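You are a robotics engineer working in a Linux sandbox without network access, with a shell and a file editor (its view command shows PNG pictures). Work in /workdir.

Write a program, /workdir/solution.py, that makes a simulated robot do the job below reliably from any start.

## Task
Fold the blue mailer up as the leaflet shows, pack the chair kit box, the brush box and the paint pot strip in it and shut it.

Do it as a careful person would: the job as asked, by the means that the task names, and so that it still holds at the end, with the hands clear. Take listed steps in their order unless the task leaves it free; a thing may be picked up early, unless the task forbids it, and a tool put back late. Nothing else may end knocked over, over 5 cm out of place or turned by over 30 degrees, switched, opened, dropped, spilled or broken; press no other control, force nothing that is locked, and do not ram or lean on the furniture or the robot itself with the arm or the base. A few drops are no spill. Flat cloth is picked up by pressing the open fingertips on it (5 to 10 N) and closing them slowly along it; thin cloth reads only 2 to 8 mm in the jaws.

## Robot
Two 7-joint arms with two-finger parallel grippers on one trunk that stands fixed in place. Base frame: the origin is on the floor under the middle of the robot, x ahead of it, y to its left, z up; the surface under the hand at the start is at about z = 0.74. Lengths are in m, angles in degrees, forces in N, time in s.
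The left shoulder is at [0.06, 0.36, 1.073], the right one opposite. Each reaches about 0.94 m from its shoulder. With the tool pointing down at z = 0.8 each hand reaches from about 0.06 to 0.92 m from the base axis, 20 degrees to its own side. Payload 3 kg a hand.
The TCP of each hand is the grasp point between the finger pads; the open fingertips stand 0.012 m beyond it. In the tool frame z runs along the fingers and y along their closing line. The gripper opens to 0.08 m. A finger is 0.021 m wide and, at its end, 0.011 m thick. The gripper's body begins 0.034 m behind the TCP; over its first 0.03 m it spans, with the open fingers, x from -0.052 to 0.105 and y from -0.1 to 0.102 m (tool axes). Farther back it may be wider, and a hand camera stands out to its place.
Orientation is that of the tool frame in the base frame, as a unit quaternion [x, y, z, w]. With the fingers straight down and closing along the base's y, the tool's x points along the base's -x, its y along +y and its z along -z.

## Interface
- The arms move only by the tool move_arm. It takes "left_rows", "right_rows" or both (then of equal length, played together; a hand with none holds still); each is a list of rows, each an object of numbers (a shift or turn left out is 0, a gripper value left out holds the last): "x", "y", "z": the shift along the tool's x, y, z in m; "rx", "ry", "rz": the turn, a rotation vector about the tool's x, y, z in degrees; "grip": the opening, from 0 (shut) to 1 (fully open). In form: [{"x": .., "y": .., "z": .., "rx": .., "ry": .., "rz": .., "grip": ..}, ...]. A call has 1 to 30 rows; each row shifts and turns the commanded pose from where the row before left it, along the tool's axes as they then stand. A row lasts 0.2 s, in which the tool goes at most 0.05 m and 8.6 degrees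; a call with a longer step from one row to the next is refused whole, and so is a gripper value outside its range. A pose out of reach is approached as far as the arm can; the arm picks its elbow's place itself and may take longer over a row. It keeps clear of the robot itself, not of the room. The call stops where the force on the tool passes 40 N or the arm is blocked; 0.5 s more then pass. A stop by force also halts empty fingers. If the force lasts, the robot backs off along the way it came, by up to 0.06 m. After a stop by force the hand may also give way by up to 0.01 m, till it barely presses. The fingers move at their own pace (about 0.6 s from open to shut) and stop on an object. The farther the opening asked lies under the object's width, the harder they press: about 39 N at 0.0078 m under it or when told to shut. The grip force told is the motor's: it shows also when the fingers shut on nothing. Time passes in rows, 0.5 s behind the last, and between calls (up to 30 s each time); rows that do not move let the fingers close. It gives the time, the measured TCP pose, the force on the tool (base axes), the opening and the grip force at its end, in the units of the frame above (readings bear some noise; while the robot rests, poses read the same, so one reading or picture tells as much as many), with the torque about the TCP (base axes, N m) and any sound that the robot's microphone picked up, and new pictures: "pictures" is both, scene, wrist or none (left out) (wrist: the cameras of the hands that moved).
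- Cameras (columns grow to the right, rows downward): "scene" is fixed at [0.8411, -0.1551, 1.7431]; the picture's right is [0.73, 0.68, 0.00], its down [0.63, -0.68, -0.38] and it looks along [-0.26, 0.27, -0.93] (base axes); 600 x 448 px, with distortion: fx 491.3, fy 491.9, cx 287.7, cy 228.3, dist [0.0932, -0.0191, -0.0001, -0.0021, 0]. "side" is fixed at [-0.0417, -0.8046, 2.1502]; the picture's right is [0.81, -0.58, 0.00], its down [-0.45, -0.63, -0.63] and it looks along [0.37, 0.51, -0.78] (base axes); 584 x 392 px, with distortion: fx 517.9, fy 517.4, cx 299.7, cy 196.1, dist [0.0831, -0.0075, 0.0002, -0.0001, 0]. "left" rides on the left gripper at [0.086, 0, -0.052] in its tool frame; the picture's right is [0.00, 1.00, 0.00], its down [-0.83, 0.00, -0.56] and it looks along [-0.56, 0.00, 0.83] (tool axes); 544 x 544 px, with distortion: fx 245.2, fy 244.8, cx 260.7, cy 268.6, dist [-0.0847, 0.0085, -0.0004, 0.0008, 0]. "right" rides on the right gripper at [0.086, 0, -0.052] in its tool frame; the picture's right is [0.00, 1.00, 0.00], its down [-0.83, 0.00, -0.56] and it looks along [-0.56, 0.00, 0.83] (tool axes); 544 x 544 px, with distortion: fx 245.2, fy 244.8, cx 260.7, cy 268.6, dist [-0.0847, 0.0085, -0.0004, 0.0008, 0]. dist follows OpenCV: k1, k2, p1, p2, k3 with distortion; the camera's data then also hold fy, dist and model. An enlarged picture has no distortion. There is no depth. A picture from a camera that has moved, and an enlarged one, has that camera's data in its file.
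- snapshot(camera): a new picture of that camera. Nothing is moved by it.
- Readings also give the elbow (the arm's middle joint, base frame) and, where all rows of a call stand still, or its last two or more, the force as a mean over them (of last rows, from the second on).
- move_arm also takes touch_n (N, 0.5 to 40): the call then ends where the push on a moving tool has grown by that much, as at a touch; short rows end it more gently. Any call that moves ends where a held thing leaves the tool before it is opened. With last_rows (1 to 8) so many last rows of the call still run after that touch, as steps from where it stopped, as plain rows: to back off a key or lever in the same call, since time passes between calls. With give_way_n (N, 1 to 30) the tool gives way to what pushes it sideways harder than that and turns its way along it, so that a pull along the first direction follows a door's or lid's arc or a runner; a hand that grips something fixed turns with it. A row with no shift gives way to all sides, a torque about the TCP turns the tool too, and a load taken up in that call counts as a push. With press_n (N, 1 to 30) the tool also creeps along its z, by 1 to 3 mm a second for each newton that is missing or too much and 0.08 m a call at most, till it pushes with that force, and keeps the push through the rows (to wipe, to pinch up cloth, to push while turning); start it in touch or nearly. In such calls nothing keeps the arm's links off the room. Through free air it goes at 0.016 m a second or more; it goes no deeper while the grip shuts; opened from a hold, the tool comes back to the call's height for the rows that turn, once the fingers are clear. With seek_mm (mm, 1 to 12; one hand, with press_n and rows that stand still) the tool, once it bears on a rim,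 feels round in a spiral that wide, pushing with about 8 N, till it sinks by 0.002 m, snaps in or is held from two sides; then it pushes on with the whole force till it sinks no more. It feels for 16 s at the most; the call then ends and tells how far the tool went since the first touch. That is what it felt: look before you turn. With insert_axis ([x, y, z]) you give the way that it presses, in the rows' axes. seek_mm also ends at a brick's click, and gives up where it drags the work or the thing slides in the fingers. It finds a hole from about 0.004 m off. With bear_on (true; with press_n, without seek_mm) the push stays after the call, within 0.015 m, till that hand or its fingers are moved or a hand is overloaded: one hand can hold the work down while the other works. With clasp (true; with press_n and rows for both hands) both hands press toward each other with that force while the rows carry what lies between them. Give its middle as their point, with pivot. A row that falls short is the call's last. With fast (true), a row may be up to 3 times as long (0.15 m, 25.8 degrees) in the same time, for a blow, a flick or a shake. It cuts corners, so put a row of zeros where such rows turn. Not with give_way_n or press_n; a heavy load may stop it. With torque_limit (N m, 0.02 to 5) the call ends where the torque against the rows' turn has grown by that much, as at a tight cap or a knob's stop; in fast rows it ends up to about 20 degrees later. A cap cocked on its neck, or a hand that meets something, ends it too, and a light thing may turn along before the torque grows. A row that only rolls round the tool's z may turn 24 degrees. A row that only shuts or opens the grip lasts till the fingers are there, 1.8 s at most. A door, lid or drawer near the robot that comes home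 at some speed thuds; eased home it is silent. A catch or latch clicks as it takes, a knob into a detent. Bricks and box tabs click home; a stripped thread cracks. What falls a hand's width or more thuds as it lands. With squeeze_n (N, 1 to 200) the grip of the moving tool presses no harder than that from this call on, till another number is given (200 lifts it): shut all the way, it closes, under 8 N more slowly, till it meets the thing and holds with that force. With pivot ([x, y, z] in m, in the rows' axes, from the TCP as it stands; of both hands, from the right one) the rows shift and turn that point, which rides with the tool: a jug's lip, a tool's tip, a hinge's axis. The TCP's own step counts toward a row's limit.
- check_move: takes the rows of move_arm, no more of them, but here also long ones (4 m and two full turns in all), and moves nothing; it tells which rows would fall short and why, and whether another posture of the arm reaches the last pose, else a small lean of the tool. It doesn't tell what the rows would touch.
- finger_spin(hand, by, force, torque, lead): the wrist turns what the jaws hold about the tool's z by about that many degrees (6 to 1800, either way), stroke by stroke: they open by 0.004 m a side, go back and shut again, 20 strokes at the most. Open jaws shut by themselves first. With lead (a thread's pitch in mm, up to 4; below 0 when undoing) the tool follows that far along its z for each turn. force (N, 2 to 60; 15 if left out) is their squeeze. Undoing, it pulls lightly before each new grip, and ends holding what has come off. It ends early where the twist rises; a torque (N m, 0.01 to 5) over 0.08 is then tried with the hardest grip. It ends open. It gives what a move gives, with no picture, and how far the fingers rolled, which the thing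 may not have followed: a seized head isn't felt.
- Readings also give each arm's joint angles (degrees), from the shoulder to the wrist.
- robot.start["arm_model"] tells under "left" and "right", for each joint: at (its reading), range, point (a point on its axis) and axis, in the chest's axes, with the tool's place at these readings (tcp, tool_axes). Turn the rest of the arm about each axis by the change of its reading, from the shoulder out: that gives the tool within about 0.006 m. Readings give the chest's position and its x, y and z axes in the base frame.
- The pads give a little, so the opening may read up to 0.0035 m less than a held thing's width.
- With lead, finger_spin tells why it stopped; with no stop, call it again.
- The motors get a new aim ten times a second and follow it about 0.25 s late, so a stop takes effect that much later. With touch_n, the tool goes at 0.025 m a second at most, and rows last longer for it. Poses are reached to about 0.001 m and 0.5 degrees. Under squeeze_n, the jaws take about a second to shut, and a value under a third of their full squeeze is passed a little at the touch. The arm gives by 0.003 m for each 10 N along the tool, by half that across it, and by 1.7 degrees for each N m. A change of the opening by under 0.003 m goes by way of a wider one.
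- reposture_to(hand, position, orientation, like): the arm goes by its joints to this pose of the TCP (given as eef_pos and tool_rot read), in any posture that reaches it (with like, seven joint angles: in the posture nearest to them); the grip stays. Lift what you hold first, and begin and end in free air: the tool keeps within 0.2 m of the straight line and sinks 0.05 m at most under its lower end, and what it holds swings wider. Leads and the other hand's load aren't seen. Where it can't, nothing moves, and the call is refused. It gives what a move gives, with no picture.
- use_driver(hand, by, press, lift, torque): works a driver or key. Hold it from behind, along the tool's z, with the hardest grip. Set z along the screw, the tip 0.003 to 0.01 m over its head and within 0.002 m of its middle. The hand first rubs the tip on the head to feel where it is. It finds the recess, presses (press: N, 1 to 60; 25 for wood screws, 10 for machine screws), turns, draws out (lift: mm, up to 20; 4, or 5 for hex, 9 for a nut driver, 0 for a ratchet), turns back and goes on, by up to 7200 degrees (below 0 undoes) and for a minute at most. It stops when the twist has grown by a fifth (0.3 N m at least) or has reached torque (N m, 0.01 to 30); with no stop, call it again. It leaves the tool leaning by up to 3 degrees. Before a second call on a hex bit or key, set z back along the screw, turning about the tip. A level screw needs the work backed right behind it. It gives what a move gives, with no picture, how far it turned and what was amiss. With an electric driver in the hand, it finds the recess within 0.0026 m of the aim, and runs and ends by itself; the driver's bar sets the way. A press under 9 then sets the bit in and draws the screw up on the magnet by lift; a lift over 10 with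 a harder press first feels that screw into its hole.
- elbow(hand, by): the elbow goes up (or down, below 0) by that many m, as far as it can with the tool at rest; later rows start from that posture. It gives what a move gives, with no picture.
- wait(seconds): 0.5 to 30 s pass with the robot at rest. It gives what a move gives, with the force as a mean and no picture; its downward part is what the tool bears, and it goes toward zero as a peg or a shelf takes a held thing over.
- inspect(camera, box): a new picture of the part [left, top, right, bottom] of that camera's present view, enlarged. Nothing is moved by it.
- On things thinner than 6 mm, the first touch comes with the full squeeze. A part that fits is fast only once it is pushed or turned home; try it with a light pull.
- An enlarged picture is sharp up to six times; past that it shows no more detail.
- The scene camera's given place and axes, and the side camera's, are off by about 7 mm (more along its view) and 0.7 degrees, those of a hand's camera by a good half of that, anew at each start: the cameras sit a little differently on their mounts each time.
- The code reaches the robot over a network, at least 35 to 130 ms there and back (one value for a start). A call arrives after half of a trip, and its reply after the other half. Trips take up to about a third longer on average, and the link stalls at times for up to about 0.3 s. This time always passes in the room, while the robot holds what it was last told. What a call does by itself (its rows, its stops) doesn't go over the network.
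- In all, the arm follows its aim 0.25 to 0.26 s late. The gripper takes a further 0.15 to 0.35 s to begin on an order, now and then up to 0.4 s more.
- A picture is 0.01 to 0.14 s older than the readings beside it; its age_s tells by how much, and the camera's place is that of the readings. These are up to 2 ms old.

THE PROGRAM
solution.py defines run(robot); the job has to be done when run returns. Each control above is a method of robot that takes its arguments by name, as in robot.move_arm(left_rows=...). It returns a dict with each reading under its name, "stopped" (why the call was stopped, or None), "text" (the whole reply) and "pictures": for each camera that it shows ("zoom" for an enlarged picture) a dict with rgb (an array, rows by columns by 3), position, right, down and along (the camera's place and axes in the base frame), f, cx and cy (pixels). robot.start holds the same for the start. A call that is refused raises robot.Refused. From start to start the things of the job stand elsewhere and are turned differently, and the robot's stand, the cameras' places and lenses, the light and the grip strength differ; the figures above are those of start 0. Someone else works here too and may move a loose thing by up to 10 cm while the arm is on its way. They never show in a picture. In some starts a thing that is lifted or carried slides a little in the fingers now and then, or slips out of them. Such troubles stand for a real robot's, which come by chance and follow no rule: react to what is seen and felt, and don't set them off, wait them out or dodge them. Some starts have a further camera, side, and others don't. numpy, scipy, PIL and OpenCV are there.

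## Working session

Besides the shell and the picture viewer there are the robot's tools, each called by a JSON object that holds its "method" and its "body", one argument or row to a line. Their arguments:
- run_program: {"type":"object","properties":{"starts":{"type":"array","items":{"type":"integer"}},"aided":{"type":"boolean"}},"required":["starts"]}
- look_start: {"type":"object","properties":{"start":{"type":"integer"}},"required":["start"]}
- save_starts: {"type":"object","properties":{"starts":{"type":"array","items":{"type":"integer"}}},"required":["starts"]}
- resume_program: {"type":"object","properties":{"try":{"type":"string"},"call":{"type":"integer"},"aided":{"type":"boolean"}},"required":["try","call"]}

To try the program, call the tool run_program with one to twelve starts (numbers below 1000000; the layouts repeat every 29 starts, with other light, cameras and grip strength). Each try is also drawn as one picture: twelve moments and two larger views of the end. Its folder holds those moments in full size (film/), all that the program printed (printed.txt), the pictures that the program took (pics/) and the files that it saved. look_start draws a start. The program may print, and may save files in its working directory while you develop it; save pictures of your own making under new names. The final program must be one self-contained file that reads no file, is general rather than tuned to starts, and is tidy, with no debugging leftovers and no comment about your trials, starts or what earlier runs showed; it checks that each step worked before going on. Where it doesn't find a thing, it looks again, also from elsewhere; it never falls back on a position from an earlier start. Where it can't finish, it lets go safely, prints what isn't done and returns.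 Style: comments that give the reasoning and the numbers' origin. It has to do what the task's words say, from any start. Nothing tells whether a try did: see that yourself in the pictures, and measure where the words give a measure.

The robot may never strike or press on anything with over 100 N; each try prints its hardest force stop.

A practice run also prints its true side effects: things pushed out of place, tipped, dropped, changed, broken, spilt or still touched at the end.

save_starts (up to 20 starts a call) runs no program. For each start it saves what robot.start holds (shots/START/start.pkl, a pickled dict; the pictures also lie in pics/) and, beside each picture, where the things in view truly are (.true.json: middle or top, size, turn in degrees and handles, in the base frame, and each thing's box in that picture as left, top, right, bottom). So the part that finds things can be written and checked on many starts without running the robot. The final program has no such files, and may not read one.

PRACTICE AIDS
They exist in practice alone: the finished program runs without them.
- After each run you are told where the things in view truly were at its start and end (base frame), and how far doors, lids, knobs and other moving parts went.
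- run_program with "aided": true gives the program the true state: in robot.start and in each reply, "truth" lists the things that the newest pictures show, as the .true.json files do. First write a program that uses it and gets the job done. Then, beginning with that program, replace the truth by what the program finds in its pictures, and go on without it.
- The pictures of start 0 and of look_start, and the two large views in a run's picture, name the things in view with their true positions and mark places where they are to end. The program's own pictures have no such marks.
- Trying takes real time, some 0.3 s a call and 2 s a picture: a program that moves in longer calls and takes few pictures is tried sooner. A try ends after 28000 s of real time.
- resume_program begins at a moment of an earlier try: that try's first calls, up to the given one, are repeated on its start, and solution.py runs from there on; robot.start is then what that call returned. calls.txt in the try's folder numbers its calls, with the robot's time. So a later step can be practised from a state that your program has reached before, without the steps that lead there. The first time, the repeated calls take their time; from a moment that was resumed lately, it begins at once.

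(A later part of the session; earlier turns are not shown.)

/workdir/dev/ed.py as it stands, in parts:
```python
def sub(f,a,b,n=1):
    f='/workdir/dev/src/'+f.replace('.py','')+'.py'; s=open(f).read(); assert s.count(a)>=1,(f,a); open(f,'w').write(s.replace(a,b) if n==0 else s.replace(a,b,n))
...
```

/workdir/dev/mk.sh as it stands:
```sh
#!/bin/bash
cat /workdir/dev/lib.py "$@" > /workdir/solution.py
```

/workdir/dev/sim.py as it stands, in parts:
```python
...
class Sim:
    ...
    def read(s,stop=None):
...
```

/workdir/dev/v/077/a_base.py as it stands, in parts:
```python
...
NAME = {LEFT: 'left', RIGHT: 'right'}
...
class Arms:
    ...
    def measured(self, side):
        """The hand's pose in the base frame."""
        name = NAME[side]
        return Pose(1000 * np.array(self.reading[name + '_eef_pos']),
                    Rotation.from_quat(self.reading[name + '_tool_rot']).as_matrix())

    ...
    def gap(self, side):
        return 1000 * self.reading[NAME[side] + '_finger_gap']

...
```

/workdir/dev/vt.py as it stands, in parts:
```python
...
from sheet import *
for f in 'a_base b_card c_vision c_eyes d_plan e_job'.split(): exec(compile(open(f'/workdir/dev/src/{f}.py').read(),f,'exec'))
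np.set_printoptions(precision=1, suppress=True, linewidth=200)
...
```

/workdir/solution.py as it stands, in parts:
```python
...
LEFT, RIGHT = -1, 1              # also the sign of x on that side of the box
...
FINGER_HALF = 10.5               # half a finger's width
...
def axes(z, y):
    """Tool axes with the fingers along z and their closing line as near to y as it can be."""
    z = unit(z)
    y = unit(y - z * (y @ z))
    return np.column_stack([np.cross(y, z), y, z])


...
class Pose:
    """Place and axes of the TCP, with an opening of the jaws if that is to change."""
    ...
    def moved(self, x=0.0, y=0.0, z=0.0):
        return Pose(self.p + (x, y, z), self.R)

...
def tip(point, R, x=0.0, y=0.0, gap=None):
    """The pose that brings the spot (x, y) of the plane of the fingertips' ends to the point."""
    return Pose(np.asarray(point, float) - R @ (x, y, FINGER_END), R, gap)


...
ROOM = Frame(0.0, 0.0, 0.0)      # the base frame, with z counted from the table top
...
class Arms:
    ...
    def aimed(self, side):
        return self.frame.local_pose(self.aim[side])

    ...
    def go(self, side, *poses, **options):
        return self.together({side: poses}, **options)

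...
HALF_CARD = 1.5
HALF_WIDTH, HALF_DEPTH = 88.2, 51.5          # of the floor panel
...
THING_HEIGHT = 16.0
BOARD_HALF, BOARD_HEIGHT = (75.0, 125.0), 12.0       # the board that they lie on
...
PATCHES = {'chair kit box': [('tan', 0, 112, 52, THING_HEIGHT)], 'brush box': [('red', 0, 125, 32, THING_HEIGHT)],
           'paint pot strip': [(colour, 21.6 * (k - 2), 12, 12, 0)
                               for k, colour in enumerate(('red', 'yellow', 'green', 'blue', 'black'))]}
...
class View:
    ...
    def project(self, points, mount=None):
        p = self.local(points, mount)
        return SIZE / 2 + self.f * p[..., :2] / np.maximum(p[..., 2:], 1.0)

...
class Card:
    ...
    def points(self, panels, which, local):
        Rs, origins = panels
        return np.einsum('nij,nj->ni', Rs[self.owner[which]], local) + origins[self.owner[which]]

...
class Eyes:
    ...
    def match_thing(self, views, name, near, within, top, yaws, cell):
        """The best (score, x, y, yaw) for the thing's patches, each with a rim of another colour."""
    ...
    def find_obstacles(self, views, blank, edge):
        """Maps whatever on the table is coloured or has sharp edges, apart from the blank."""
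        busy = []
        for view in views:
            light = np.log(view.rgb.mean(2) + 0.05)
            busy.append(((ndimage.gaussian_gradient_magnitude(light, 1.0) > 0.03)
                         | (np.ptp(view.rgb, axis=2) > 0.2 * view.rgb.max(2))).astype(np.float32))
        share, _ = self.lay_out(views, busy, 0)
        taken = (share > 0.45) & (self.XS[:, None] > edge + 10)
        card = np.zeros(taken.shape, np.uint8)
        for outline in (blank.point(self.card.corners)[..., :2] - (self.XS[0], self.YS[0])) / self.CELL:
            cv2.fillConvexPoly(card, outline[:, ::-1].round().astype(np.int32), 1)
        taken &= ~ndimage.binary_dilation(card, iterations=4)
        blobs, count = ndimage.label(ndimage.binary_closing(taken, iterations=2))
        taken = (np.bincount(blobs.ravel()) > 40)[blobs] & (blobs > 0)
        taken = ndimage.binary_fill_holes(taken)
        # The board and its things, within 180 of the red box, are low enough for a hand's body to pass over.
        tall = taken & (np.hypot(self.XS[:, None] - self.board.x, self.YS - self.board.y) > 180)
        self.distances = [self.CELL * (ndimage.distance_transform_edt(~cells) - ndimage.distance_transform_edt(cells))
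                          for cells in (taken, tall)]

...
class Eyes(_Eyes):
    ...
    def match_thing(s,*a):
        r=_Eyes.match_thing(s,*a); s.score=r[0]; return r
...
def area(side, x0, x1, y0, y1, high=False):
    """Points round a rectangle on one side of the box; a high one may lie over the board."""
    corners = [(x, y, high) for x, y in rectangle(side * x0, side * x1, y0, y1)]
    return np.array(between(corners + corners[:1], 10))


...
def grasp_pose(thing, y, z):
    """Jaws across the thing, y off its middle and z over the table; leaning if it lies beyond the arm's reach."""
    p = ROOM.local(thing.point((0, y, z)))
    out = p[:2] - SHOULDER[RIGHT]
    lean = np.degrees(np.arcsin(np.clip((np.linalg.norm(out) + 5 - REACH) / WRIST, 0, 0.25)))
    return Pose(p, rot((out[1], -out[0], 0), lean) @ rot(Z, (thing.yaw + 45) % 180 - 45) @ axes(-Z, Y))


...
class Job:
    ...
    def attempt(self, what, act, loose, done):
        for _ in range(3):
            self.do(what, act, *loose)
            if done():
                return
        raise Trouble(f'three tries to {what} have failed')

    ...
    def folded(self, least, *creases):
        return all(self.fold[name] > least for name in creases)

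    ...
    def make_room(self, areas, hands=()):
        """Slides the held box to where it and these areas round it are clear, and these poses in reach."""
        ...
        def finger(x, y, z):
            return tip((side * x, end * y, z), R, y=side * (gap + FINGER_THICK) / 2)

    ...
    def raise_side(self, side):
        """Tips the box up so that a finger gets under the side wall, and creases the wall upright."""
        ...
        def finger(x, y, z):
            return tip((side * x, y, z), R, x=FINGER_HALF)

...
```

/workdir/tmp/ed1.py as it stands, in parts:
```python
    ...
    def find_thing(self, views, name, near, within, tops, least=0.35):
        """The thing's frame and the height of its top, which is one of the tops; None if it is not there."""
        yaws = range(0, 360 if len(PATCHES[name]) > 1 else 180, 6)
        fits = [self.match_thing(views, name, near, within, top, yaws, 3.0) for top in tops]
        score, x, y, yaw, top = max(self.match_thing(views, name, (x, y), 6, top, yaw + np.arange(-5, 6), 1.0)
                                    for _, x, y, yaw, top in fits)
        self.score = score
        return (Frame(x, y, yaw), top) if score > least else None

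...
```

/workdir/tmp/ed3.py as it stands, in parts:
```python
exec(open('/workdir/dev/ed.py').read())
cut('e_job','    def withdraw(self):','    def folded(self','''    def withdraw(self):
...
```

```bash
cd /workdir; sed -n 601,850p dev/src/e_job.py; cat dev/src/z_dev.py dev/src/c_spy.py
```

```text
        back, slope = min(back, 86), min(back + lid + 11, 105)
        self.pin_side(-side)

        def hand(yz, roll, gap, x=50.0):
            return tip((side * x, *yz), level_hand(side, roll - 90), gap=gap)

        def behind(slope, roll, off=-15.0, x=50.0):
            return hand(on_lid(86, slope - 86, 76, off), roll, 0, x)

        def astride(opening, from_crease, roll, gap=gap):    # placed by where the back finger meets the lid
            c, s = cs(roll)
            spot = on_lid(back, 180 - back - opening, LID_LENGTH - from_crease, -HALF_CARD)
            return hand(spot + (gap / 2 * c + FINGER_HALF * s, gap / 2 * s - FINGER_HALF * c), roll, gap)

        def bending(opening, tuck, down_tuck):       # the front finger meets the tuck that far from its crease
            corner = HALF_CARD * np.tan(np.radians(tuck / 2))
            c, s = cs(tuck)
            skew = np.degrees(np.arcsin((down_tuck + corner) * s / gap))
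            return astride(opening, gap * cs(skew)[0] - (down_tuck + corner) * c - corner, 180 - opening + skew)

        arms.go(side, aside(side), behind(min(slope + 40, 105), 180, x=190), behind(slope, 180, -36, x=130),
                behind(slope, 180, -36), step=30)
        arms.go(side, *[behind(*key) for key in [(slope, 175)] + between([(slope, 175), (105, 120)], 7)], step=12)
        arms.go(side, *[astride(75, 20, 122, g) for g in np.linspace(0, gap, 6)])
        # The tuck is bent no further than its way in needs: its spring against the wall keeps the lid shut.
        keys = [(72, 40, 50), (62, 62, 50), (54, 82, 49), (46, 98, 47), (38, 107, 45), (32, 107, 42), (26, 105, 33),
                (21, 103, 24)]
        arms.go(side, *[bending(*key) for key in between(keys[:6], 5)])
        for key in between(keys[5:], 2):
            arms.go(side, bending(*key), step=3)
            if arms.force(side)[2] > 20:         # the tuck's way in takes up to 12 N
                raise Trouble('the tuck has come down on something')
        # The front finger lets go; the back one stays where it is on the lid and takes it on down.
        down = between([(21, 183, gap), (18, 177, 80), (7, 177, 80)], 6)
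        arms.go(side, *[astride(opening, 60.5, roll, width) for opening, roll, width in down], touch_n=18)
        here = arms.aimed(side)
        arms.go(side, here.moved(z=25), step=8)
        arms.go(side, here.moved(z=60), here.back(100).moved(z=110), aside(side))
        self.lift_off(-side, 100)
        self.expect({'back wall': 88, 'lid': 80, 'tuck flap': 95, 'front wall': 85})

    def press_lid(self):
        """Presses the tucked lid down to level, and feels whether it stays there."""
        arms, R = self.arms, across(LEFT, 10)

        def at(opening):
            return resting((0, *on_lid(88, 92 - opening, 84, -HALF_CARD)), R)

        arms.go(LEFT, at(32).moved(z=50).opened(0), at(32))
        arms.go(LEFT, *map(at, np.linspace(28, -1.5, 10)), touch_n=20)
        arms.go(LEFT, at(22), step=10)
        arms.go(LEFT, *map(at, np.linspace(21, -1.5, 18)), touch_n=1.5)
        height = arms.pose(LEFT).p[2] - at(0).p[2]
        arms.go(LEFT, at(0).moved(z=100))
        self.expect({'back wall': 90, 'lid': 90 - height / 1.5, 'tuck flap': 88})
        return height < 4

    def close(self):
        for _ in range(3):
            if not self.folded(55, 'lid'):
                self.attempt('tuck the lid in', self.shut, ('lid', 'tuck flap'), lambda: self.folded(55, 'lid'))
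            try:
                level = self.press_lid()
            except Trouble as trouble:
                print(f'Pressing the lid: {trouble}.')
                self.withdraw()
                level = False
            self.look('lid', 'tuck flap')
            if level and self.folded(70, 'lid'):
                return
        raise Trouble('the lid does not stay down')

    # --------------------------------------------------------------------------------- packing

    def search(self, name):
        """Looks for the thing on the board, and then from elsewhere and farther round."""
        board, box = ROOM.local(self.eyes.board.origin), ROOM.local(self.box.point((130, -60, 0)))
        for target, azimuth, within in ((board, -150, 210), (board, -80, 300), ((board + box) / 2, -170, 300), (box, -120, 300)):
            self.arms.go(RIGHT, viewpoint(RIGHT, target, azimuth, 110, 290).opened(80), frame=ROOM)
            self.arms.relax(RIGHT)
            thing = self.eyes.find_thing(self.eyes.shoot([RIGHT]), name, target[:2], within, THING_HEIGHT + BOARD_HEIGHT / 2)
            if thing and (abs(self.box.local(thing.origin)[:2]) > (HALF_WIDTH, HALF_DEPTH)).any():
                return thing
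        raise Trouble(f'the {name} is not to be seen')

    def close_in(self, name, thing):
        """Hovers over the thing till it lies where it was last seen: someone may move it while the hand comes.

        Gives its frame and the room on either side of it.
        """
        arms, eyes, others = self.arms, self.eyes, {}
        for height in (95, 50, 50, 50, 50):
            top = eyes.top_at(thing)
            above = grasp_pose(thing, 0, top + height)
            arms.go(RIGHT, above.moved(z=max(arms.aimed(RIGHT).p[2] - above.p[2], 0) / 2).opened(80), above, frame=ROOM)
            views, last = eyes.shoot([RIGHT]), thing
            thing = eyes.find_thing(views, name, last.origin[:2], 120, top)
            if not thing:
                raise Trouble(f'the {name} has gone out of sight')
            for other in list(THINGS)[list(THINGS).index(name) + 1:]:
                others[other] = eyes.find_thing(views, other, thing.origin[:2], 120, top) or others.get(other)
            if height < 95 and np.linalg.norm(thing.origin - last.origin) < 6 and eyes.top_at(thing) == top:
                break
        room = {}
        for way in (-1, 1):
            room[way] = 80.0
            for other, frame in others.items():
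                half = np.array(THINGS[other]) / 2
                corners = [(x, y, 0) for x, y in rectangle(-half[0], half[0], -half[1], half[1])]
                for x, y, _ in thing.local(frame.point(between(corners + corners[:1], 20))) if frame else []:
                    if abs(x) < FINGER_HALF + 6 and way * y > 0:
                        room[way] = min(room[way], way * y - THINGS[name][1] / 2)
        return thing, room

    def pick(self, name):
        """Grips the thing across its middle; gives the pose of that grip and the TCP's height over the thing's foot."""
        arms, width = self.arms, THINGS[name][1]
        thing, room = self.close_in(name, self.search(name))
        top = self.eyes.top_at(thing)
        tight = min(room, key=room.get)
        if room[tight] < FINGER_THICK + 2:       # no room for a finger: the shut fingertips drag it aside
            arms.go(RIGHT, grasp_pose(thing, 0, top + 30).opened(0), grasp_pose(thing, 0, top + 16), frame=ROOM)
            arms.press(RIGHT, 6)
            z = arms.aimed(RIGHT).p[2]
            arms.go(RIGHT, grasp_pose(thing, -tight * 20, z), grasp_pose(thing, -tight * 20, z + 40), step=5, frame=ROOM)
            raise Trouble(f'the {name} lay too near to another thing')
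        play = {way: min((room[way] - FINGER_THICK) / 2, 9) for way in room}
        grasp = grasp_pose(thing, (play[1] - play[-1]) / 2, top + 3)
        arms.go(RIGHT, *[grasp.moved(z=22).opened(width + play[1] + play[-1])] * 2, frame=ROOM)
        arms.go(RIGHT, grasp, step=10, touch_n=8, frame=ROOM)
        height = arms.pose(RIGHT).p[2] - top
        if height > FINGER_END - 4:
            raise Trouble('a finger came down on something')
        arms.grip(RIGHT, 0)
        if abs(arms.gap(RIGHT) - width + 2) > 5:
            raise Trouble(f'the {name} is not in the jaws')
        arms.go(RIGHT, grasp.moved(z=30), grasp.moved(z=115 - grasp.p[2]), step=15, frame=ROOM)
        return grasp, height + THING_HEIGHT

    def put_in(self, name, floor, grasp, height):
        """Carries the gripped thing round the lid's wing and lowers it in the box, onto what is that high."""
        arms, eyes, R = self.arms, self.eyes, axes(-Z, -Y) @ axes(-Z, grasp.R[:, 1]).T @ grasp.R
        arms.go(RIGHT, Pose((230, -25, 115), R), step=25)
        if not arms.holds_thing(RIGHT):
            raise Trouble(f'the {name} has slipped out')
        # It may have slid along the pads, and the box may have been moved.
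        hand, yaws = arms.measured(RIGHT).p, (self.box.yaw, self.box.yaw + 180)
        score, *held, _ = eyes.match_thing(eyes.shoot([RIGHT]), name, hand[:2], 24,
                                           hand[2] - TABLE - height + THING_HEIGHT, yaws, 1.0)
        x = (hand[:2] - held) @ self.box.R[:2, 0] if score > 0.12 else 0.0       # the fingers hide half of it
        fit = eyes.fit_box([LEFT], self.box, [self.fold], ())
        if fit and np.linalg.norm(fit[0].origin - self.box.origin) > 10:         # one far view is good to 7
            arms.frame = fit[0]
        arms.go(RIGHT, Pose((x, -25, 115), R), Pose((x, 2, 115), R), step=25)
        if not arms.holds_thing(RIGHT):
            raise Trouble(f'the {name} has slipped out')
        # Under 46, the hand's body would meet the lid.
        arms.go(RIGHT, Pose((x, 2, max(46, floor + height + 1)), R), step=10, touch_n=8)
        if arms.pose(RIGHT).p[2] > 70 + height - 4:
            raise Trouble(f'the {name} has come down on a wall')
        gap = THINGS[name][1] + 6
        arms.grip(RIGHT, gap)
        if gap > 44:             # so far open, the fingers' backs would wedge between the walls and lift the box
            arms.grip(RIGHT, 44)
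        arms.go(RIGHT, Pose((x, 2, 115), R), step=20)
        if arms.holds_thing(RIGHT):
            raise Trouble(f'the {name} has stayed in the jaws')

    def is_packed(self, name, floor):
        """Whether the thing lies in the box, clear of where the lid's wings come down."""
        self.arms.go(RIGHT, Pose((0, -20, 200), axes(-Z, -Y), 80), step=30)
        thing = self.eyes.find_thing(self.eyes.shoot([RIGHT]), name, self.box.origin[:2], 45, floor + THING_HEIGHT)
        return bool(thing) and (abs(self.box.local(thing.origin)[:2]) < (30, 42)).all()

    def pack(self, name):
        arms, floor = self.arms, 2 * HALF_CARD + THING_HEIGHT * list(THINGS).index(name)
        for _ in range(5):
            grasp = None
            try:
                grasp, height = self.pick(name)
                self.put_in(name, floor, grasp, height)
            except Trouble as trouble:
                print(f'Packing: {trouble}.')
                if grasp and arms.holds_thing(RIGHT):        # back to where it came from
                    arms.go(RIGHT, arms.aimed(RIGHT).moved(z=200 - arms.aimed(RIGHT).p[2]), step=20)
                    arms.go(RIGHT, grasp.moved(z=170), grasp.moved(z=20), step=20, frame=ROOM)
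                self.withdraw()
            if self.is_packed(name, floor):
                return
        raise Trouble(f'5 tries to pack the {name} have failed')

    def get_ready_to_pack(self):
        self.hold(LEFT)
        self.make_room([area(LEFT, 90, 300, 0, 240), area(RIGHT, 90, 165, -60, 220), area(RIGHT, 90, 300, -90, 75, high=True)],
                       [(RIGHT, Pose((0, 0, 46), axes(-Z, Y)))])
        self.let_go()

    # ------------------------------------------------------------------------------ the whole

    def start(self):
        self.edge, self.arms.frame = self.eyes.survey()
        for _ in range(4):
            self.bring_blank()
            self.do('raise the front and back walls', self.raise_walls, 'front wall', 'back wall')
            if self.folded(35, 'back wall'):
                return
            self.let_go()
        raise Trouble('the back wall does not come up')

    def set_walls(self):
        self.attempt('crease the lid', self.crease_lid, SPINE[1:],
                     lambda: self.folded(50, 'back wall') and self.fold['lid'] < -30 and self.folded(25, 'tuck flap'))
        self.attempt('fold the front wall', self.overfold_front, SPINE[:2], lambda: self.folded(74, 'front wall'))

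    def fold_wings(self):
        for side in (LEFT, RIGHT):
            wing = part(side, 'lid wing')
            self.attempt(f'fold the {wing}', lambda: self.fold_wing(side), ('lid', wing), lambda: self.folded(80, wing))

    def pack_all(self):
        self.attempt('make room for packing', self.get_ready_to_pack, (), lambda: not self.pinch)
        self.arms.go(LEFT, lookout(LEFT, (-110, 0, 0)))
        for name in THINGS:
            self.pack(name)
        self.look()

    def work(self):
        steps = [('raising the front and back walls', self.start),
                 ('setting them upright', self.set_walls),
                 ('the right ears and side wall', lambda: self.build_side(RIGHT, self.lock_first_side)),
                 ('the left ears and side wall', lambda: self.build_side(LEFT, self.lock_second_side)),
                 ("the lid's wings", self.fold_wings),
                 ('packing the three things', self.pack_all),
                 ('shutting the lid', self.close)]
        for k, (_, step) in enumerate(steps):
            try:
                step()
            except Trouble as trouble:
                self.withdraw()
                print(f'Stopped, as {trouble}.  Not done: ' + '; '.join(what for what, _ in steps[k:]) + '.')
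                return
        print('The mailer is folded, packed and shut.')


def run(robot):
    Job(robot).work()

# ---- development wrapper
import pickle, sys, builtins, traceback, os, time
np.set_printoptions(precision=1, suppress=True, linewidth=160)
REAL = 'S' not in globals() and 'Sim' not in globals()
_LOG = open('log.txt', 'w') if REAL else sys.stdout
def print(*a): builtins.print(*(('  !! SAID',) if sys._getframe(1).f_code.co_name in ('do','bring_blank','close','pack','work') else ()),*a, file=_LOG, flush=True)
EDGES={(0.581, 0.227): 400, (0.521, 0.128): 350, (0.526, 0.245): 400, (0.542, 0.123): 450, (0.549, 0.13): 400, (0.578, 0.139): 450, (0.583, 0.299): 400, (0.52, 0.065): 400, (0.461, 0.179): 350, (0.628, 0.235): 500, (0.528, 0.199): 400, (0.726, 0.341): 500, (0.711, 0.182): 450, (0.499, 0.171): 400, (0.608, 0.362): 450, (0.586, 0.059): 450, (0.524, 0.085): 400, (0.55, 0.222): 350, (0.619, 0.184): 450, (0.53, 0.23): 400, (0.672, 0.232): 450, (0.45, 0.166): 350, (0.531, 0.167): 400, (0.553, 0.151): 400, (0.649, 0.098): 400, (0.596, 0.073): 450, (0.544, 0.089): 450, (0.776, 0.199): 550, (0.635, 0.223): 450}
def things(r):
    t=r.get('truth',[])
    if isinstance(t,dict): t=t.get('things',t)
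    return {x['name']:x for x in t}
def angles(t):
    o=' '.join(''.join(w[0] for w in n.split()[2:]).upper()+f"={x['now']:.0f}" for n,x in sorted(t.items()) if 'now' in x and abs(x['now'])>2.5)
    if 'blue mailer' in t: m=t['blue mailer']; o+=f" | {m['centre'][0]*1000:.0f} {m['centre'][1]*1000:.0f} {m['yaw']}"+(f" tilt {m['tilt']}" if m['tilt']>1 else '')
    return o
_N=[0]
def dump(tag,o):
    _N[0]+=1
    for p in o['pics'].values(): p=dict(p)
    pickle.dump(o,open(f'look{_N[0]:03d}_{tag}.pkl','wb'))
    print(f'LOOK {_N[0]} {tag}:',angles(o['truth']))
_call=Arms.call; _C=[0]
def call(s,control,**kw):
    if REAL and _J: _ST[_C[0]]=pickle.dumps(enc(_J[0])); pickle.dump((_C[0],_ST[_C[0]]),_SF); _SF.flush()
    _C[0]+=1
    f=sys._getframe(1); chain=[]
    while f:
        if isinstance(f.f_locals.get('self'),Job) and f.f_code.co_name[0]!='<': chain.append(f'{f.f_code.co_name}')
        f=f.f_back
    r=_call(s,control,**kw)
    if control!='snapshot':
        o=f"#{_C[0]} {chain[0] if chain else ''}"
        for k in NAME:
            n=NAME[k]
            if n+'_rows' in kw or kw.get('hand')==n: o+=f" {n[0].upper()}{np.round(s.pose(k).p,1).tolist()} F{np.round(s.force(k)).astype(int).tolist()} g{s.gap(k):.1f} q{np.round(r[n+'_joint angles']).astype(int).tolist()}".replace(', ',',')
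        print(o)
        x=' | '.join(l for l in r['text'].split('\n') if l and not (control=='elbow' and 'out of reach' in l) and not l.startswith(('time','left_','right_','chest','left joints allow','right joints allow','stops so far')))
        if x: print('  !!',x[:400])
        if not REAL: print('       ',s.robot.report())
    return r
Arms.call=call
_refine=Arms.refine; _ERR=[]
def refine(s,side):
    _ERR.append((_C[0],side,*(s.measured(side).p-s.aim[side].p),s.doubt[side])); _refine(s,side)
Arms.refine=refine
_J=[]; _ST={}; _SF=open('states.pkl','wb') if REAL else None
SKIP=('robot','reading','views','T','now','card','distances')
def enc(o,top=None):
    if type(o).__name__ in('Job','Arms','Eyes','Pose','Frame','Pinch','Card'):
        return ('__o',type(o).__name__,{k:enc(v) for k,v in o.__dict__.items() if k not in SKIP and not callable(v) and not(k=='arms' and type(o).__name__!='Job')})
    if isinstance(o,dict): return {k:enc(v) for k,v in o.items()}
    if type(o) in(list,tuple): return type(o)(enc(v) for v in o)
    return o
def dec(o,into=None):
    if type(o) is tuple and len(o)==3 and isinstance(o[0],str) and o[0]=='__o':
        n=into if into is not None else object.__new__(globals()[o[1]])
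        for k,v in o[2].items(): setattr(n,k,dec(v,getattr(n,k,None) if k in('arms','eyes') else None))
        return n
    if isinstance(o,dict): return {k:dec(v) for k,v in o.items()}
    if type(o) in(list,tuple): return type(o)(dec(v) for v in o)
    return o
def restore(job,run,n):
    f=open(f'/workdir/runs/{run}/states.pkl','rb')
    while True:
        k,b=pickle.load(f)
        if k==n:
            dec(pickle.loads(b),job); _C[0]=n; p=f'/workdir/runs/{run}/dist.pkl'
            job.eyes.distances=pickle.load(open(p,'rb')) if os.path.exists(p) else [np.full((len(Eyes.XS),len(Eyes.YS)),500.0)]*2
            _N[0]=n; return
def see(job,tag='',cam='side'):
    r=job.arms.call('snapshot',camera=cam); print('SEE',tag,angles(things(r)))
def run(robot):
    job=Job(robot); _J.append(job)
    try: MAIN(job)
    except Exception:
        e=sys.exc_info(); print('FAIL',repr(e[1]),[(f.name,f.lineno) for f in traceback.extract_tb(e[2])][2:])
    pickle.dump((_C[0],pickle.dumps(enc(job))),_SF); _SF.flush()
    pickle.dump(job.eyes.distances,open('dist.pkl','wb'))
    print('END',angles(things(robot.snapshot(camera='scene')))); np.save('err.npy',np.array(_ERR))
def MAIN(job): job.work()

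_Eyes=Eyes
def _short(n): return ''.join(w[0] for w in n.split()).upper()
class Eyes(_Eyes):
    def __init__(s,arms): _Eyes.__init__(s,arms); s.T={}; s.now={}
    def shoot(s,sides):
        a=s.arms; pics={}; T={}; real=a.call
        def call(control,**kw):
            r=real(control,**kw); T.update(things(r)); pics[{'left':LEFT,'right':RIGHT}[kw['camera']]]=r['pictures'][kw['camera']]; return r
        a.call=call
        try: vs=_Eyes.shoot(s,sides)
        finally: del a.call
        s.T.update(T); s.now=T; f=sys._getframe(1); L=f.f_locals
        more=((L['box'].x,L['box'].y,L['box'].yaw),[dict(x) for x in L['folds']],L['loose']) if f.f_code.co_name=='fit_box' else ()
        dump(f.f_code.co_name,dict(pics=pics,truth=T,reading={k:v for k,v in a.reading.items() if k.startswith(('left_','right_'))},more=more,mounts=dict(s.mounts),white=dict(s.white)))
        return vs
    def survey(s):
        r=_Eyes.survey(s); print('SURVEY edge %.0f at %.0f %.0f %.0f'%(r[0],r[1].x,r[1].y,r[1].yaw),'board %.0f %.0f %.0f'%(s.board.x,s.board.y,s.board.yaw)); return r
    def blank_still_at(s,B):
        r=_Eyes.blank_still_at(s,B)
        if not r: print('  !! blank not still')
        return r
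    def fit_box(s,sides,box,folds,loose):
        t=time.process_time(); r=_Eyes.fit_box(s,sides,box,folds,loose); t=time.process_time()-t
        if not r: print('  !! FIT none %.0fs'%t); return r
        m=s.now.get('blue mailer'); o='FIT %.0fs %.0f %.0f %.1f'%(t,r[0].x,r[0].y,r[0].yaw); bad=False
        if m: e=np.array([r[0].x-1000*m['centre'][0],r[0].y-1000*m['centre'][1],wrap(r[0].yaw-m['yaw'])]); o+=f' err {e}'; bad=abs(e).max()>(3.5 if loose else 7)
        for n,a in r[1].items():
            t=s.now.get('blue mailer '+n); o+=f' {_short(n)}={a:.0f}'+(f"({t['now']:.0f})" if t else '')
            if t and abs(t['now']-a)>10 and 'top' not in n and 'inner' not in n: bad=True
        print(('  !! ' if bad else '')+o); return r
    def match_thing(s,*a):
        r=_Eyes.match_thing(s,*a); s.score=r[0]; return r
    def find_thing(s,views,name,near,within,top,*a):
        r=_Eyes.find_thing(s,views,name,near,within,top,*a); t=s.now.get(name); o=f'THING {sys._getframe(1).f_code.co_name} {name} {s.score:.2f}'
        if r and t: o+=f" err {-r.local(1000*np.array(t['centre']))[:2]} {(r.yaw-t['yaw']+90)%180-90:.0f} z{top-(1000*t['centre'][2]-732):.0f}"
        if t: o+=f" inbox {s.arms.frame.local(1000*np.array(t['centre']))} {wrap(t['yaw']-s.arms.frame.yaw):.0f} tilt {t['tilt']}"
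        print(o+('' if r else ' NONE')); return r
```

```bash
cd /workdir; cat > dev/final <<'E'
#!/bin/bash
# builds the tidy single file
cd /workdir/dev/src; python3 - <<'P'
import re
parts=[open(f+'.py').read().strip('\n') for f in 'a_base b_card c_vision c_eyes d_plan e_job'.split()]
s='\n\n\n'.join(parts)+'\n'
s=re.sub(r'\n{4,}','\n\n\n',s)
s=re.sub(r'([^\n])\n\n(# -{8,})',r'\1\n\n\n\2',s)
open('/workdir/solution.py','w').write(s)
P
python3 /workdir/dev/lint.py /workdir/solution.py 1; python3 -m py_compile /workdir/solution.py; wc /workdir/solution.py
E
chmod +x dev/final; dev/final; awk 'length>122{print FILENAME": "FNR": "length}' solution.py; grep -nE "open\(|pickle|truth|print\(" solution.py; cat dev/lint.py | head -40
```

```text
unused arm_balls gap
unused shoot arms
unused misses panels
unused look_round middle
unused fit_box fold
unused match_thing colour
unused match_thing depth
unused find_obstacles count
unused plan_carry placed
unused look shift
unused fold_wing pushing
 1787 11554 93807 /workdir/solution.py
solution.py: 175: 125
solution.py: 633: 128
solution.py: 743: 124
solution.py: 1425: 127
solution.py: 1480: 123
solution.py: 1619: 129
solution.py: 1622: 125
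solution.py: 1735: 127
1081:            print(f'Trying to {what}: {trouble}.')
1157:                print(f'Sliding the blank: {trouble}.')
1606:                print(f'Pressing the lid: {trouble}.')
1724:                print(f'Packing: {trouble}.')
1781:                print(f'Stopped, as {trouble}.  Not done: ' + '; '.join(what for what, _ in steps[k:]) + '.')
1783:        print('The mailer is folded, packed and shut.')
import ast,sys,builtins,re
src=open(sys.argv[1]).read(); t=ast.parse(src)
import symtable
top=symtable.symtable(src,'s','exec'); G={s.get_name() for s in top.get_symbols() if s.is_assigned() or s.is_imported() or s.is_namespace()}|set(dir(builtins))
def walk(tb):
    for s in tb.get_symbols():
        if s.is_global() and s.is_referenced() and s.get_name() not in G: print('undefined',tb.get_name(),s.get_name())
        if len(sys.argv)>2 and tb.get_type()=='function' and s.is_local() and not s.is_referenced() and not s.is_parameter() and s.get_name()!='_' and not any(c.lookup(s.get_name()).is_free() for c in tb.get_children() if s.get_name() in c.get_identifiers()): print('unused',tb.get_name(),s.get_name())
    for c in tb.get_children(): walk(c)
walk(top)
attrs={n.name for n in ast.walk(t) if isinstance(n,ast.FunctionDef)}|{n.attr for n in ast.walk(t) if isinstance(n,ast.Attribute) and isinstance(n.ctx,ast.Store)}|{x.id for c in ast.walk(t) if isinstance(c,ast.ClassDef) for n in c.body if isinstance(n,ast.Assign) for x in ast.walk(n) if isinstance(x,ast.Name)}
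for n in ast.walk(t):
    if isinstance(n,ast.Attribute) and (getattr(n.value,'id',None) in('self','arms','eyes') or getattr(n.value,'attr',None) in('arms','eyes')) and n.attr not in attrs: print('no attr',n.attr,n.lineno)
if len(sys.argv)>2:
    for name in {n.name for n in ast.walk(t) if isinstance(n,(ast.FunctionDef,ast.ClassDef))}|{s for s in G if s.isupper()}:
        if len(re.findall(r'\b'+name+r'\b',src))<2: print('never used',name)
```

```bash
cd /workdir; awk 'length>120{print FNR": "$0}' solution.py
```

```text
175:         return self.gap(side) > 14 and self.reading[NAME[side] + '_grasp_force'] > 15 and self.measured(side).R[2, 2] < -0.95
576:         return np.concatenate([(view.project(self.card.points(panels, which, local), mounts[view.side]) * way).sum(1) - at
633:             score = cv2.matchTemplate(blue, 2.0 * shape.astype(np.float32) - cv2.dilate(shape, np.ones((13, 13))), cv2.TM_CCORR)
743:         _, x, y, yaw = self.match_thing(views, name, near, within, top, range(0, 360 if PATCHES[name][1:] else 180, 6), 3.0)
1332:             return tip((42, -HALF_DEPTH - 54 * c - HALF_CARD * s, HALF_CARD + 54 * s - HALF_CARD * c), R, x=-FINGER_HALF)
1352:         turns, walls = ((0, 15, 70, 110, 171), (wall, 80, 84, 68, wall - 16)) if yields else ((90, 171), (wall + 2, wall))
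1413:         arms.go(side, finger(70, -12, 105), finger(130, -12, 112), finger(190, -12, 110), finger(210, -12, 150), step=20)
1425:         arc = [(215, 52, 45, 56), (182, 56, 45, 56), (155, 67, 45, 56), (125, 69, 45, 56), (100, 63, 45, 55), (90, 52, 45, 54)]
1480:         self.attempt(f'raise the {NAME[side]} wall', lambda: self.raise_side(side), wall, lambda: self.folded(30, wall[0]))
1619:         for target, azimuth, within in ((board, -150, 210), (board, -80, 300), ((board + box) / 2, -170, 300), (box, -120, 300)):
1622:             thing = self.eyes.find_thing(self.eyes.shoot([RIGHT]), name, target[:2], within, THING_HEIGHT + BOARD_HEIGHT / 2)
1666:             arms.go(RIGHT, grasp_pose(thing, -tight * 20, z), grasp_pose(thing, -tight * 20, z + 40), step=5, frame=ROOM)
1735:         self.make_room([area(LEFT, 90, 300, 0, 240), area(RIGHT, 90, 165, -60, 220), area(RIGHT, 90, 300, -90, 75, high=True)],
```

```bash
cd /workdir; cat dev/ed.py; python3 - <<'E'
exec(open('/workdir/dev/ed.py').read())
sub('a_base',"""        return self.gap(side) > 14 and self.reading[NAME[side] + '_grasp_force'] > 15 and self.measured(side).R[2, 2] < -0.95
""","""        upright = self.measured(side).R[2, 2] < -0.95
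        return upright and self.gap(side) > 14 and self.reading[NAME[side] + '_grasp_force'] > 15
""")
E
```

```text
def sub(f,a,b,n=1):
    f='/workdir/dev/src/'+f.replace('.py','')+'.py'; s=open(f).read(); assert s.count(a)>=1,(f,a); open(f,'w').write(s.replace(a,b) if n==0 else s.replace(a,b,n))
def cut(f,a,b,new):
    f='/workdir/dev/src/'+f.replace('.py','')+'.py'; s=open(f).read(); i=s.index(a); j=s.index(b,i) if b else len(s); open(f,'w').write(s[:i]+new+s[j:])
```

```bash
cd /workdir; python3 - <<'E'
exec(open('/workdir/dev/ed.py').read())
sub('c_eyes',"""        return np.concatenate([(view.project(self.card.points(panels, which, local), mounts[view.side]) * way).sum(1) - at
                               for view, (which, local, way, at) in zip(views, found)])
""","""        return np.concatenate([
            (view.project(self.card.points(panels, which, local), mounts[view.side]) * way).sum(1) - at
            for view, (which, local, way, at) in zip(views, found)])
""")
sub('c_eyes',"""            score = cv2.matchTemplate(blue, 2.0 * shape.astype(np.float32) - cv2.dilate(shape, np.ones((13, 13))), cv2.TM_CCORR)
""","""            rimmed = 2.0 * shape.astype(np.float32) - cv2.dilate(shape, np.ones((13, 13)))
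            score = cv2.matchTemplate(blue, rimmed, cv2.TM_CCORR)
""")
sub('c_eyes',"""        _, x, y, yaw = self.match_thing(views, name, near, within, top, range(0, 360 if PATCHES[name][1:] else 180, 6), 3.0)
""","""        yaws = range(0, 360 if len(PATCHES[name]) > 1 else 180, 6)
        _, x, y, yaw = self.match_thing(views, name, near, within, top, yaws, 3.0)
""")
sub('c_eyes',"blobs, count = ndimage.label(","blobs, _ = ndimage.label(")
sub('e_job',"""            return tip((42, -HALF_DEPTH - 54 * c - HALF_CARD * s, HALF_CARD + 54 * s - HALF_CARD * c), R, x=-FINGER_HALF)
""","""            y, z = -HALF_DEPTH - 54 * c - HALF_CARD * s, HALF_CARD + 54 * s - HALF_CARD * c
            return tip((42, y, z), R, x=-FINGER_HALF)
""")
sub('e_job',"""        turns, walls = ((0, 15, 70, 110, 171), (wall, 80, 84, 68, wall - 16)) if yields else ((90, 171), (wall + 2, wall))
""","""        turns = (0, 15, 70, 110, 171) if yields else (90, 171)
        walls = (wall, 80, 84, 68, wall - 16) if yields else (wall + 2, wall)
""")
sub('e_job',"""        arms.go(side, finger(70, -12, 105), finger(130, -12, 112), finger(190, -12, 110), finger(210, -12, 150), step=20)
""","""        arms.go(side, *[finger(x, -12, z) for x, z in ((70, 105), (130, 112), (190, 110), (210, 150))], step=20)
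""")
sub('e_job',"""        arc = [(215, 52, 45, 56), (182, 56, 45, 56), (155, 67, 45, 56), (125, 69, 45, 56), (100, 63, 45, 55), (90, 52, 45, 54)]
""","""        arc = [(215, 52, 45, 56), (182, 56, 45, 56), (155, 67, 45, 56), (125, 69, 45, 56), (100, 63, 45, 55),
               (90, 52, 45, 54)]
""")
sub('e_job',"""        self.attempt(f'raise the {NAME[side]} wall', lambda: self.raise_side(side), wall, lambda: self.folded(30, wall[0]))
""","""        self.attempt(f'raise the {NAME[side]} wall', lambda: self.raise_side(side), wall,
                     lambda: self.folded(30, wall[0]))
""")
sub('e_job',"""        for target, azimuth, within in ((board, -150, 210), (board, -80, 300), ((board + box) / 2, -170, 300), (box, -120, 300)):
""","""        top = THING_HEIGHT + BOARD_HEIGHT / 2        # it may lie on the board or beside it
        for target, azimuth, within in ((board, -150, 210), (board, -80, 300), ((board + box) / 2, -170, 300),
                                        (box, -120, 300)):
""")
sub('e_job',"name, target[:2], within, THING_HEIGHT + BOARD_HEIGHT / 2)","name, target[:2], within, top)")
sub('e_job',"""            z = arms.aimed(RIGHT).p[2]
            arms.go(RIGHT, grasp_pose(thing, -tight * 20, z), grasp_pose(thing, -tight * 20, z + 40), step=5, frame=ROOM)
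""","""            dragged = grasp_pose(thing, -tight * 20, arms.aimed(RIGHT).p[2])
            arms.go(RIGHT, dragged, dragged.moved(z=40), step=5, frame=ROOM)
""")
sub('e_job',"""        self.make_room([area(LEFT, 90, 300, 0, 240), area(RIGHT, 90, 165, -60, 220), area(RIGHT, 90, 300, -90, 75, high=True)],
                       [(RIGHT, Pose((0, 0, 46), axes(-Z, Y)))])
""","""        self.make_room([area(LEFT, 90, 300, 0, 240), area(RIGHT, 90, 165, -60, 220),
                        area(RIGHT, 90, 300, -90, 75, high=True)], [(RIGHT, Pose((0, 0, 46), axes(-Z, Y)))])
""")
E
dev/final | grep -v unused; awk 'length>120{print FNR": "$0}' solution.py; mkdir -p dev/v/078; cp dev/src/* dev/v/078/; cp solution.py dev/v/078/solution.py
```

```text
 1797 11585 94043 /workdir/solution.py
```

{"method": "run_program", "body": {
  "starts": [55,57,80,58,59,60,61,62,63,64,66,67]
}}

```text
start 55: the program ran to its end; ended at 702 s after 342 calls; force stops 0; side effects: none; picture: runs/078_start55/film.png
truly, at the start (base frame, m): blue mailer middle [0.544, 0.089, 0.741], turned -100.0 degrees; chair kit box middle [0.699, -0.326, 0.76], turned 44.0 degrees; blue mailer inside top [0.548, 0.089, 0.743], turned -100.0 degrees; brush box middle [0.64, -0.265, 0.76], turned 44.0 degrees; paint pot strip middle [0.587, -0.212, 0.76], turned 44.0 degrees; packing board middle [0.64, -0.265, 0.746], turned 44.0 degrees; blue mailer back wall middle [0.628, 0.074, 0.741], turned to -0.0 degrees (shut 90.0, open 0.0); blue mailer left back ear middle [0.646, 0.18, 0.741], turned to 0.0 degrees (shut 90.0, open 0.0); blue mailer lid middle [0.71, 0.059, 0.741], turned to -0.0 degrees (shut 90.0, open 0.0); blue mailer left outer wall middle [0.566, 0.209,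 0.741], turned to -0.0 degrees (shut 90.0, open 0.0); blue mailer left lid wing middle [0.728, 0.159, 0.741], turned to 0.0 degrees (shut 90.0, open 0.0); blue mailer right back ear middle [0.607, -0.032, 0.741], turned to 0.0 degrees (shut 90.0, open 0.0); blue mailer left wall top middle [0.573, 0.245, 0.741], turned to -0.0 degrees (shut 90.0, open 0.0); blue mailer front wall middle [0.461, 0.105, 0.741], turned to -0.0 degrees (shut 90.0, open 0.0); blue mailer left front ear middle [0.482, 0.21, 0.741], turned to -0.0 degrees (shut 90.0, open 0.0); blue mailer right lid wing middle [0.691, -0.041, 0.741], turned to 0.0 degrees (shut 90.0, open 0.0)
truly, at the end (base frame, m): blue mailer middle [0.532, 0.13, 0.741], turned -90.0 degrees; chair kit box middle [0.536, 0.131, 0.751], turned 90.0 degrees; blue mailer inside top [0.536, 0.13, 0.743], turned -90.0 degrees; brush box middle [0.535, 0.131, 0.767], turned 90.0 degrees; paint pot strip middle [0.536, 0.132, 0.783], turned 90.0 degrees; blue mailer left wall top middle [0.531, 0.215, 0.809], turned to 88.2 degrees (shut 90.0, open 0.0); blue mailer right wall top middle [0.532, 0.045, 0.808], turned to 93.3 degrees (shut 90.0, open 0.0); blue mailer left lid wing middle [0.537, 0.205, 0.783], turned to 93.9 degrees (shut 90.0, open 0.0); blue mailer right lid wing middle [0.537, 0.054, 0.783], turned to 92.9 degrees (shut 90.0, open 0.0); blue mailer left front ear middle [0.5, 0.215, 0.776], turned to 89.4 degrees (shut 90.0, open 0.0); blue mailer left outer wall middle [0.531, 0.218, 0.775], turned to 89.5 degrees (shut 90.0, open 0.0); blue mailer right front ear middle [0.5, 0.045, 0.776], turned to 89.4 degrees (shut 90.0, open 0.0); blue mailer right outer wall middle [0.532, 0.041, 0.775], turned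 to 89.6 degrees (shut 90.0, open 0.0); blue mailer left inner wall middle [0.531, 0.211, 0.776], turned to 91.2 degrees (shut 90.0, open 0.0); blue mailer right inner wall middle [0.532, 0.048, 0.775], turned to 86.1 degrees (shut 90.0, open 0.0); blue mailer lid middle [0.536, 0.13, 0.808], turned to 93.7 degrees (shut 90.0, open 0.0)
truly, parts that move: blue mailer back wall turns from 90 (shut) to 0 (open) degrees: -0 at the start, -0 to 133.4 on the way, 87.2 at the end; blue mailer left back ear turns from 90 (shut) to 0 (open) degrees: 0 at the start, 0 to 90.3 on the way, 89.4 at the end; blue mailer lid turns from 90 (shut) to 0 (open) degrees: -0 at the start, -117.3 to 93.7 on the way, 93.7 at the end; blue mailer left outer wall turns from 90 (shut) to 0 (open) degrees: -0 at the start, -0.1 to 90.4 on the way, 89.5 at the end; blue mailer left lid wing turns from 90 (shut) to 0 (open) degrees: 0 at the start, -1.8 to 172 on the way, 93.9 at the end; blue mailer right back ear turns from 90 (shut) to 0 (open) degrees: 0 at the start, 0 to 91.6 on the way, 89.4 at the end; blue mailer left wall top turns from 90 (shut) to 0 (open) degrees: -0 at the start, -12.2 to 90.1 on the way, 88.2 at the end; blue mailer front wall turns from 90 (shut) to 0 (open) degrees: -0 at the start, -13.7 to 147.9 on the way, 84.6 at the end
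The mailer is folded, packed and shut.

start 57: the program ran to its end; ended at 570 s after 248 calls; force stops 3, the hardest at 40 N; side effects: none; picture: runs/078_start57/film.png
truly, at the start (base frame, m): blue mailer middle [0.635, 0.223, 0.741], turned -73.0 degrees; chair kit box middle [0.584, -0.111, 0.76], turned -128.0 degrees; blue mailer inside top [0.639, 0.224, 0.743], turned -73.0 degrees; brush box middle [0.651, -0.163, 0.76], turned -128.0 degrees; paint pot strip middle [0.71, -0.209, 0.76], turned -128.0 degrees; blue mailer front wall middle [0.554, 0.197, 0.741], turned to 0.0 degrees (shut 90.0, open 0.0); blue mailer left front ear middle [0.523, 0.301, 0.741], turned to -0.0 degrees (shut 90.0, open 0.0); packing board middle [0.651, -0.163, 0.746], turned -128.0 degrees; blue mailer right front ear middle [0.587, 0.095, 0.741], turned to -0.0 degrees (shut 90.0, open 0.0); blue mailer left outer wall middle [0.599, 0.339, 0.741], turned to -0.0 degrees (shut 90.0, open 0.0); blue mailer right outer wall middle [0.671, 0.106, 0.741], turned to -0.0 degrees (shut 90.0, open 0.0); blue mailer left wall top middle [0.588, 0.374, 0.741], turned to -0.0 degrees (shut 90.0, open 0.0); blue mailer back wall middle [0.716, 0.248, 0.741], turned to -0.0 degrees (shut 90.0, open 0.0); blue mailer right wall top middle [0.682, 0.071, 0.741], turned to -0.0 degrees (shut 90.0, open 0.0); blue mailer left inner wall middle [0.577, 0.409, 0.741], turned to -0.0 degrees (shut 90.0, open 0.0); blue mailer left back ear middle [0.683, 0.35, 0.741], turned to 0.0 degrees (shut 90.0, open 0.0)
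truly, at the end (base frame, m): blue mailer middle [0.466, 0.262, 0.771], turned -91.0 degrees; chair kit box middle [0.583, -0.114, 0.76], turned -127.0 degrees; blue mailer inside top [0.47, 0.262, 0.77], turned -91.0 degrees; brush box middle [0.65, -0.165, 0.76], turned -127.0 degrees; paint pot strip middle [0.71, -0.211, 0.76], turned -127.0 degrees; blue mailer front wall middle [0.436, 0.262, 0.831], turned to 76.9 degrees (shut 90.0, open 0.0); blue mailer left front ear middle [0.436, 0.37, 0.831], turned to -1.6 degrees (shut 90.0, open 0.0); blue mailer right inner wall middle [0.51, 0.158, 0.835], turned to -0.1 degrees (shut 90.0, open 0.0); blue mailer right wall top middle [0.495, 0.133, 0.814], turned to 86.1 degrees (shut 90.0, open 0.0); blue mailer right front ear middle [0.455, 0.174, 0.821], turned to 82.3 degrees (shut 90.0, open 0.0); blue mailer left outer wall middle [0.467, 0.384, 0.772], turned to 0.1 degrees (shut 90.0, open 0.0); blue mailer right outer wall middle [0.479, 0.152, 0.792], turned to 49.7 degrees (shut 90.0, open 0.0); blue mailer left wall top middle [0.467, 0.421, 0.772], turned to 0.7 degrees (shut 90.0, open 0.0); blue mailer left inner wall middle [0.468, 0.457, 0.772], turned to -0.1 degrees (shut 90.0, open 0.0); blue mailer back wall middle [0.538, 0.262, 0.756], turned to 60.4 degrees (shut 90.0, open 0.0); blue mailer left back ear middle [0.538, 0.369, 0.756], turned to -0.2 degrees (shut 90.0, open 0.0)
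truly, parts that move: blue mailer front wall turns from 90 (shut) to 0 (open) degrees: 0 at the start, -15.7 to 143.7 on the way, 76.9 at the end; blue mailer left front ear turns from 90 (shut) to 0 (open) degrees: -0 at the start, -13.8 to 11.8 on the way, -1.6 at the end; blue mailer right front ear turns from 90 (shut) to 0 (open) degrees: -0 at the start, -13.1 to 110.7 on the way, 82.3 at the end; blue mailer left outer wall turns from 90 (shut) to 0 (open) degrees: -0 at the start, -3.9 to 0.5 on the way, 0.1 at the end; blue mailer right outer wall turns from 90 (shut) to 0 (open) degrees: -0 at the start, -0.1 to 90.4 on the way, 49.7 at the end; blue mailer left wall top turns from 90 (shut) to 0 (open) degrees: -0 at the start, -0 to 3.7 on the way, 0.7 at the end; blue mailer back wall turns from 90 (shut) to 0 (open) degrees: -0 at the start, -0 to 134.5 on the way, 60.4 at the end; blue mailer right wall top turns from 90 (shut) to 0 (open) degrees: -0 at the start, -0 to 150 on the way, 86.1 at the end
Sliding the blank: stopped in row 8 (left hand): the force on the tool passed its limit at 40 N (the readings are from after the stop); the commanded pose is now the measured one.
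Trying to lock the right wall: stopped in row 11 (right hand): the force on the tool passed its limit at 40 N (the readings are from after the stop); the commanded pose is now the measured one.
Trying to lock the right wall: stopped in row 8 (right hand): the force on the tool passed its limit at 40 N (the readings are from after the stop); the commanded pose is now the measured one.
Stopped, as three tries to lock the right wall have failed.  Not done: the right ears and side wall; the left ears and side wall; the lid's wings; packing the three things; shutting the lid.

start 80: the program ran to its end; ended at 676 s after 352 calls; force stops 0; side effects: none; picture: runs/078_start80/film.png
truly, at the start (base frame, m): blue mailer middle [0.531, 0.167, 0.741], turned -99.0 degrees; chair kit box middle [0.527, -0.209, 0.76], turned -109.0 degrees; blue mailer inside top [0.535, 0.166, 0.743], turned -99.0 degrees; brush box middle [0.608, -0.236, 0.76], turned -109.0 degrees; paint pot strip middle [0.679, -0.26, 0.76], turned -109.0 degrees; blue mailer back wall middle [0.615, 0.153, 0.741], turned to -0.0 degrees (shut 90.0, open 0.0); blue mailer front wall middle [0.447, 0.181, 0.741], turned to 0.0 degrees (shut 90.0, open 0.0); blue mailer left outer wall middle [0.551, 0.287, 0.741], turned to -0.0 degrees (shut 90.0, open 0.0); blue mailer left back ear middle [0.631, 0.259, 0.741], turned to 0.0 degrees (shut 90.0, open 0.0); blue mailer right outer wall middle [0.511, 0.046, 0.741], turned to -0.0 degrees (shut 90.0, open 0.0); blue mailer right back ear middle [0.596, 0.047, 0.741], turned to 0.0 degrees (shut 90.0, open 0.0); packing board middle [0.608, -0.236, 0.746], turned -109.0 degrees; blue mailer lid middle [0.697, 0.139, 0.741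], turned to -0.0 degrees (shut 90.0, open 0.0); blue mailer left front ear middle [0.466, 0.287, 0.741], turned to -0.0 degrees (shut 90.0, open 0.0); blue mailer right front ear middle [0.431, 0.074, 0.741], turned to -0.0 degrees (shut 90.0, open 0.0); blue mailer left wall top middle [0.557, 0.324, 0.741], turned to -0.0 degrees (shut 90.0, open 0.0)
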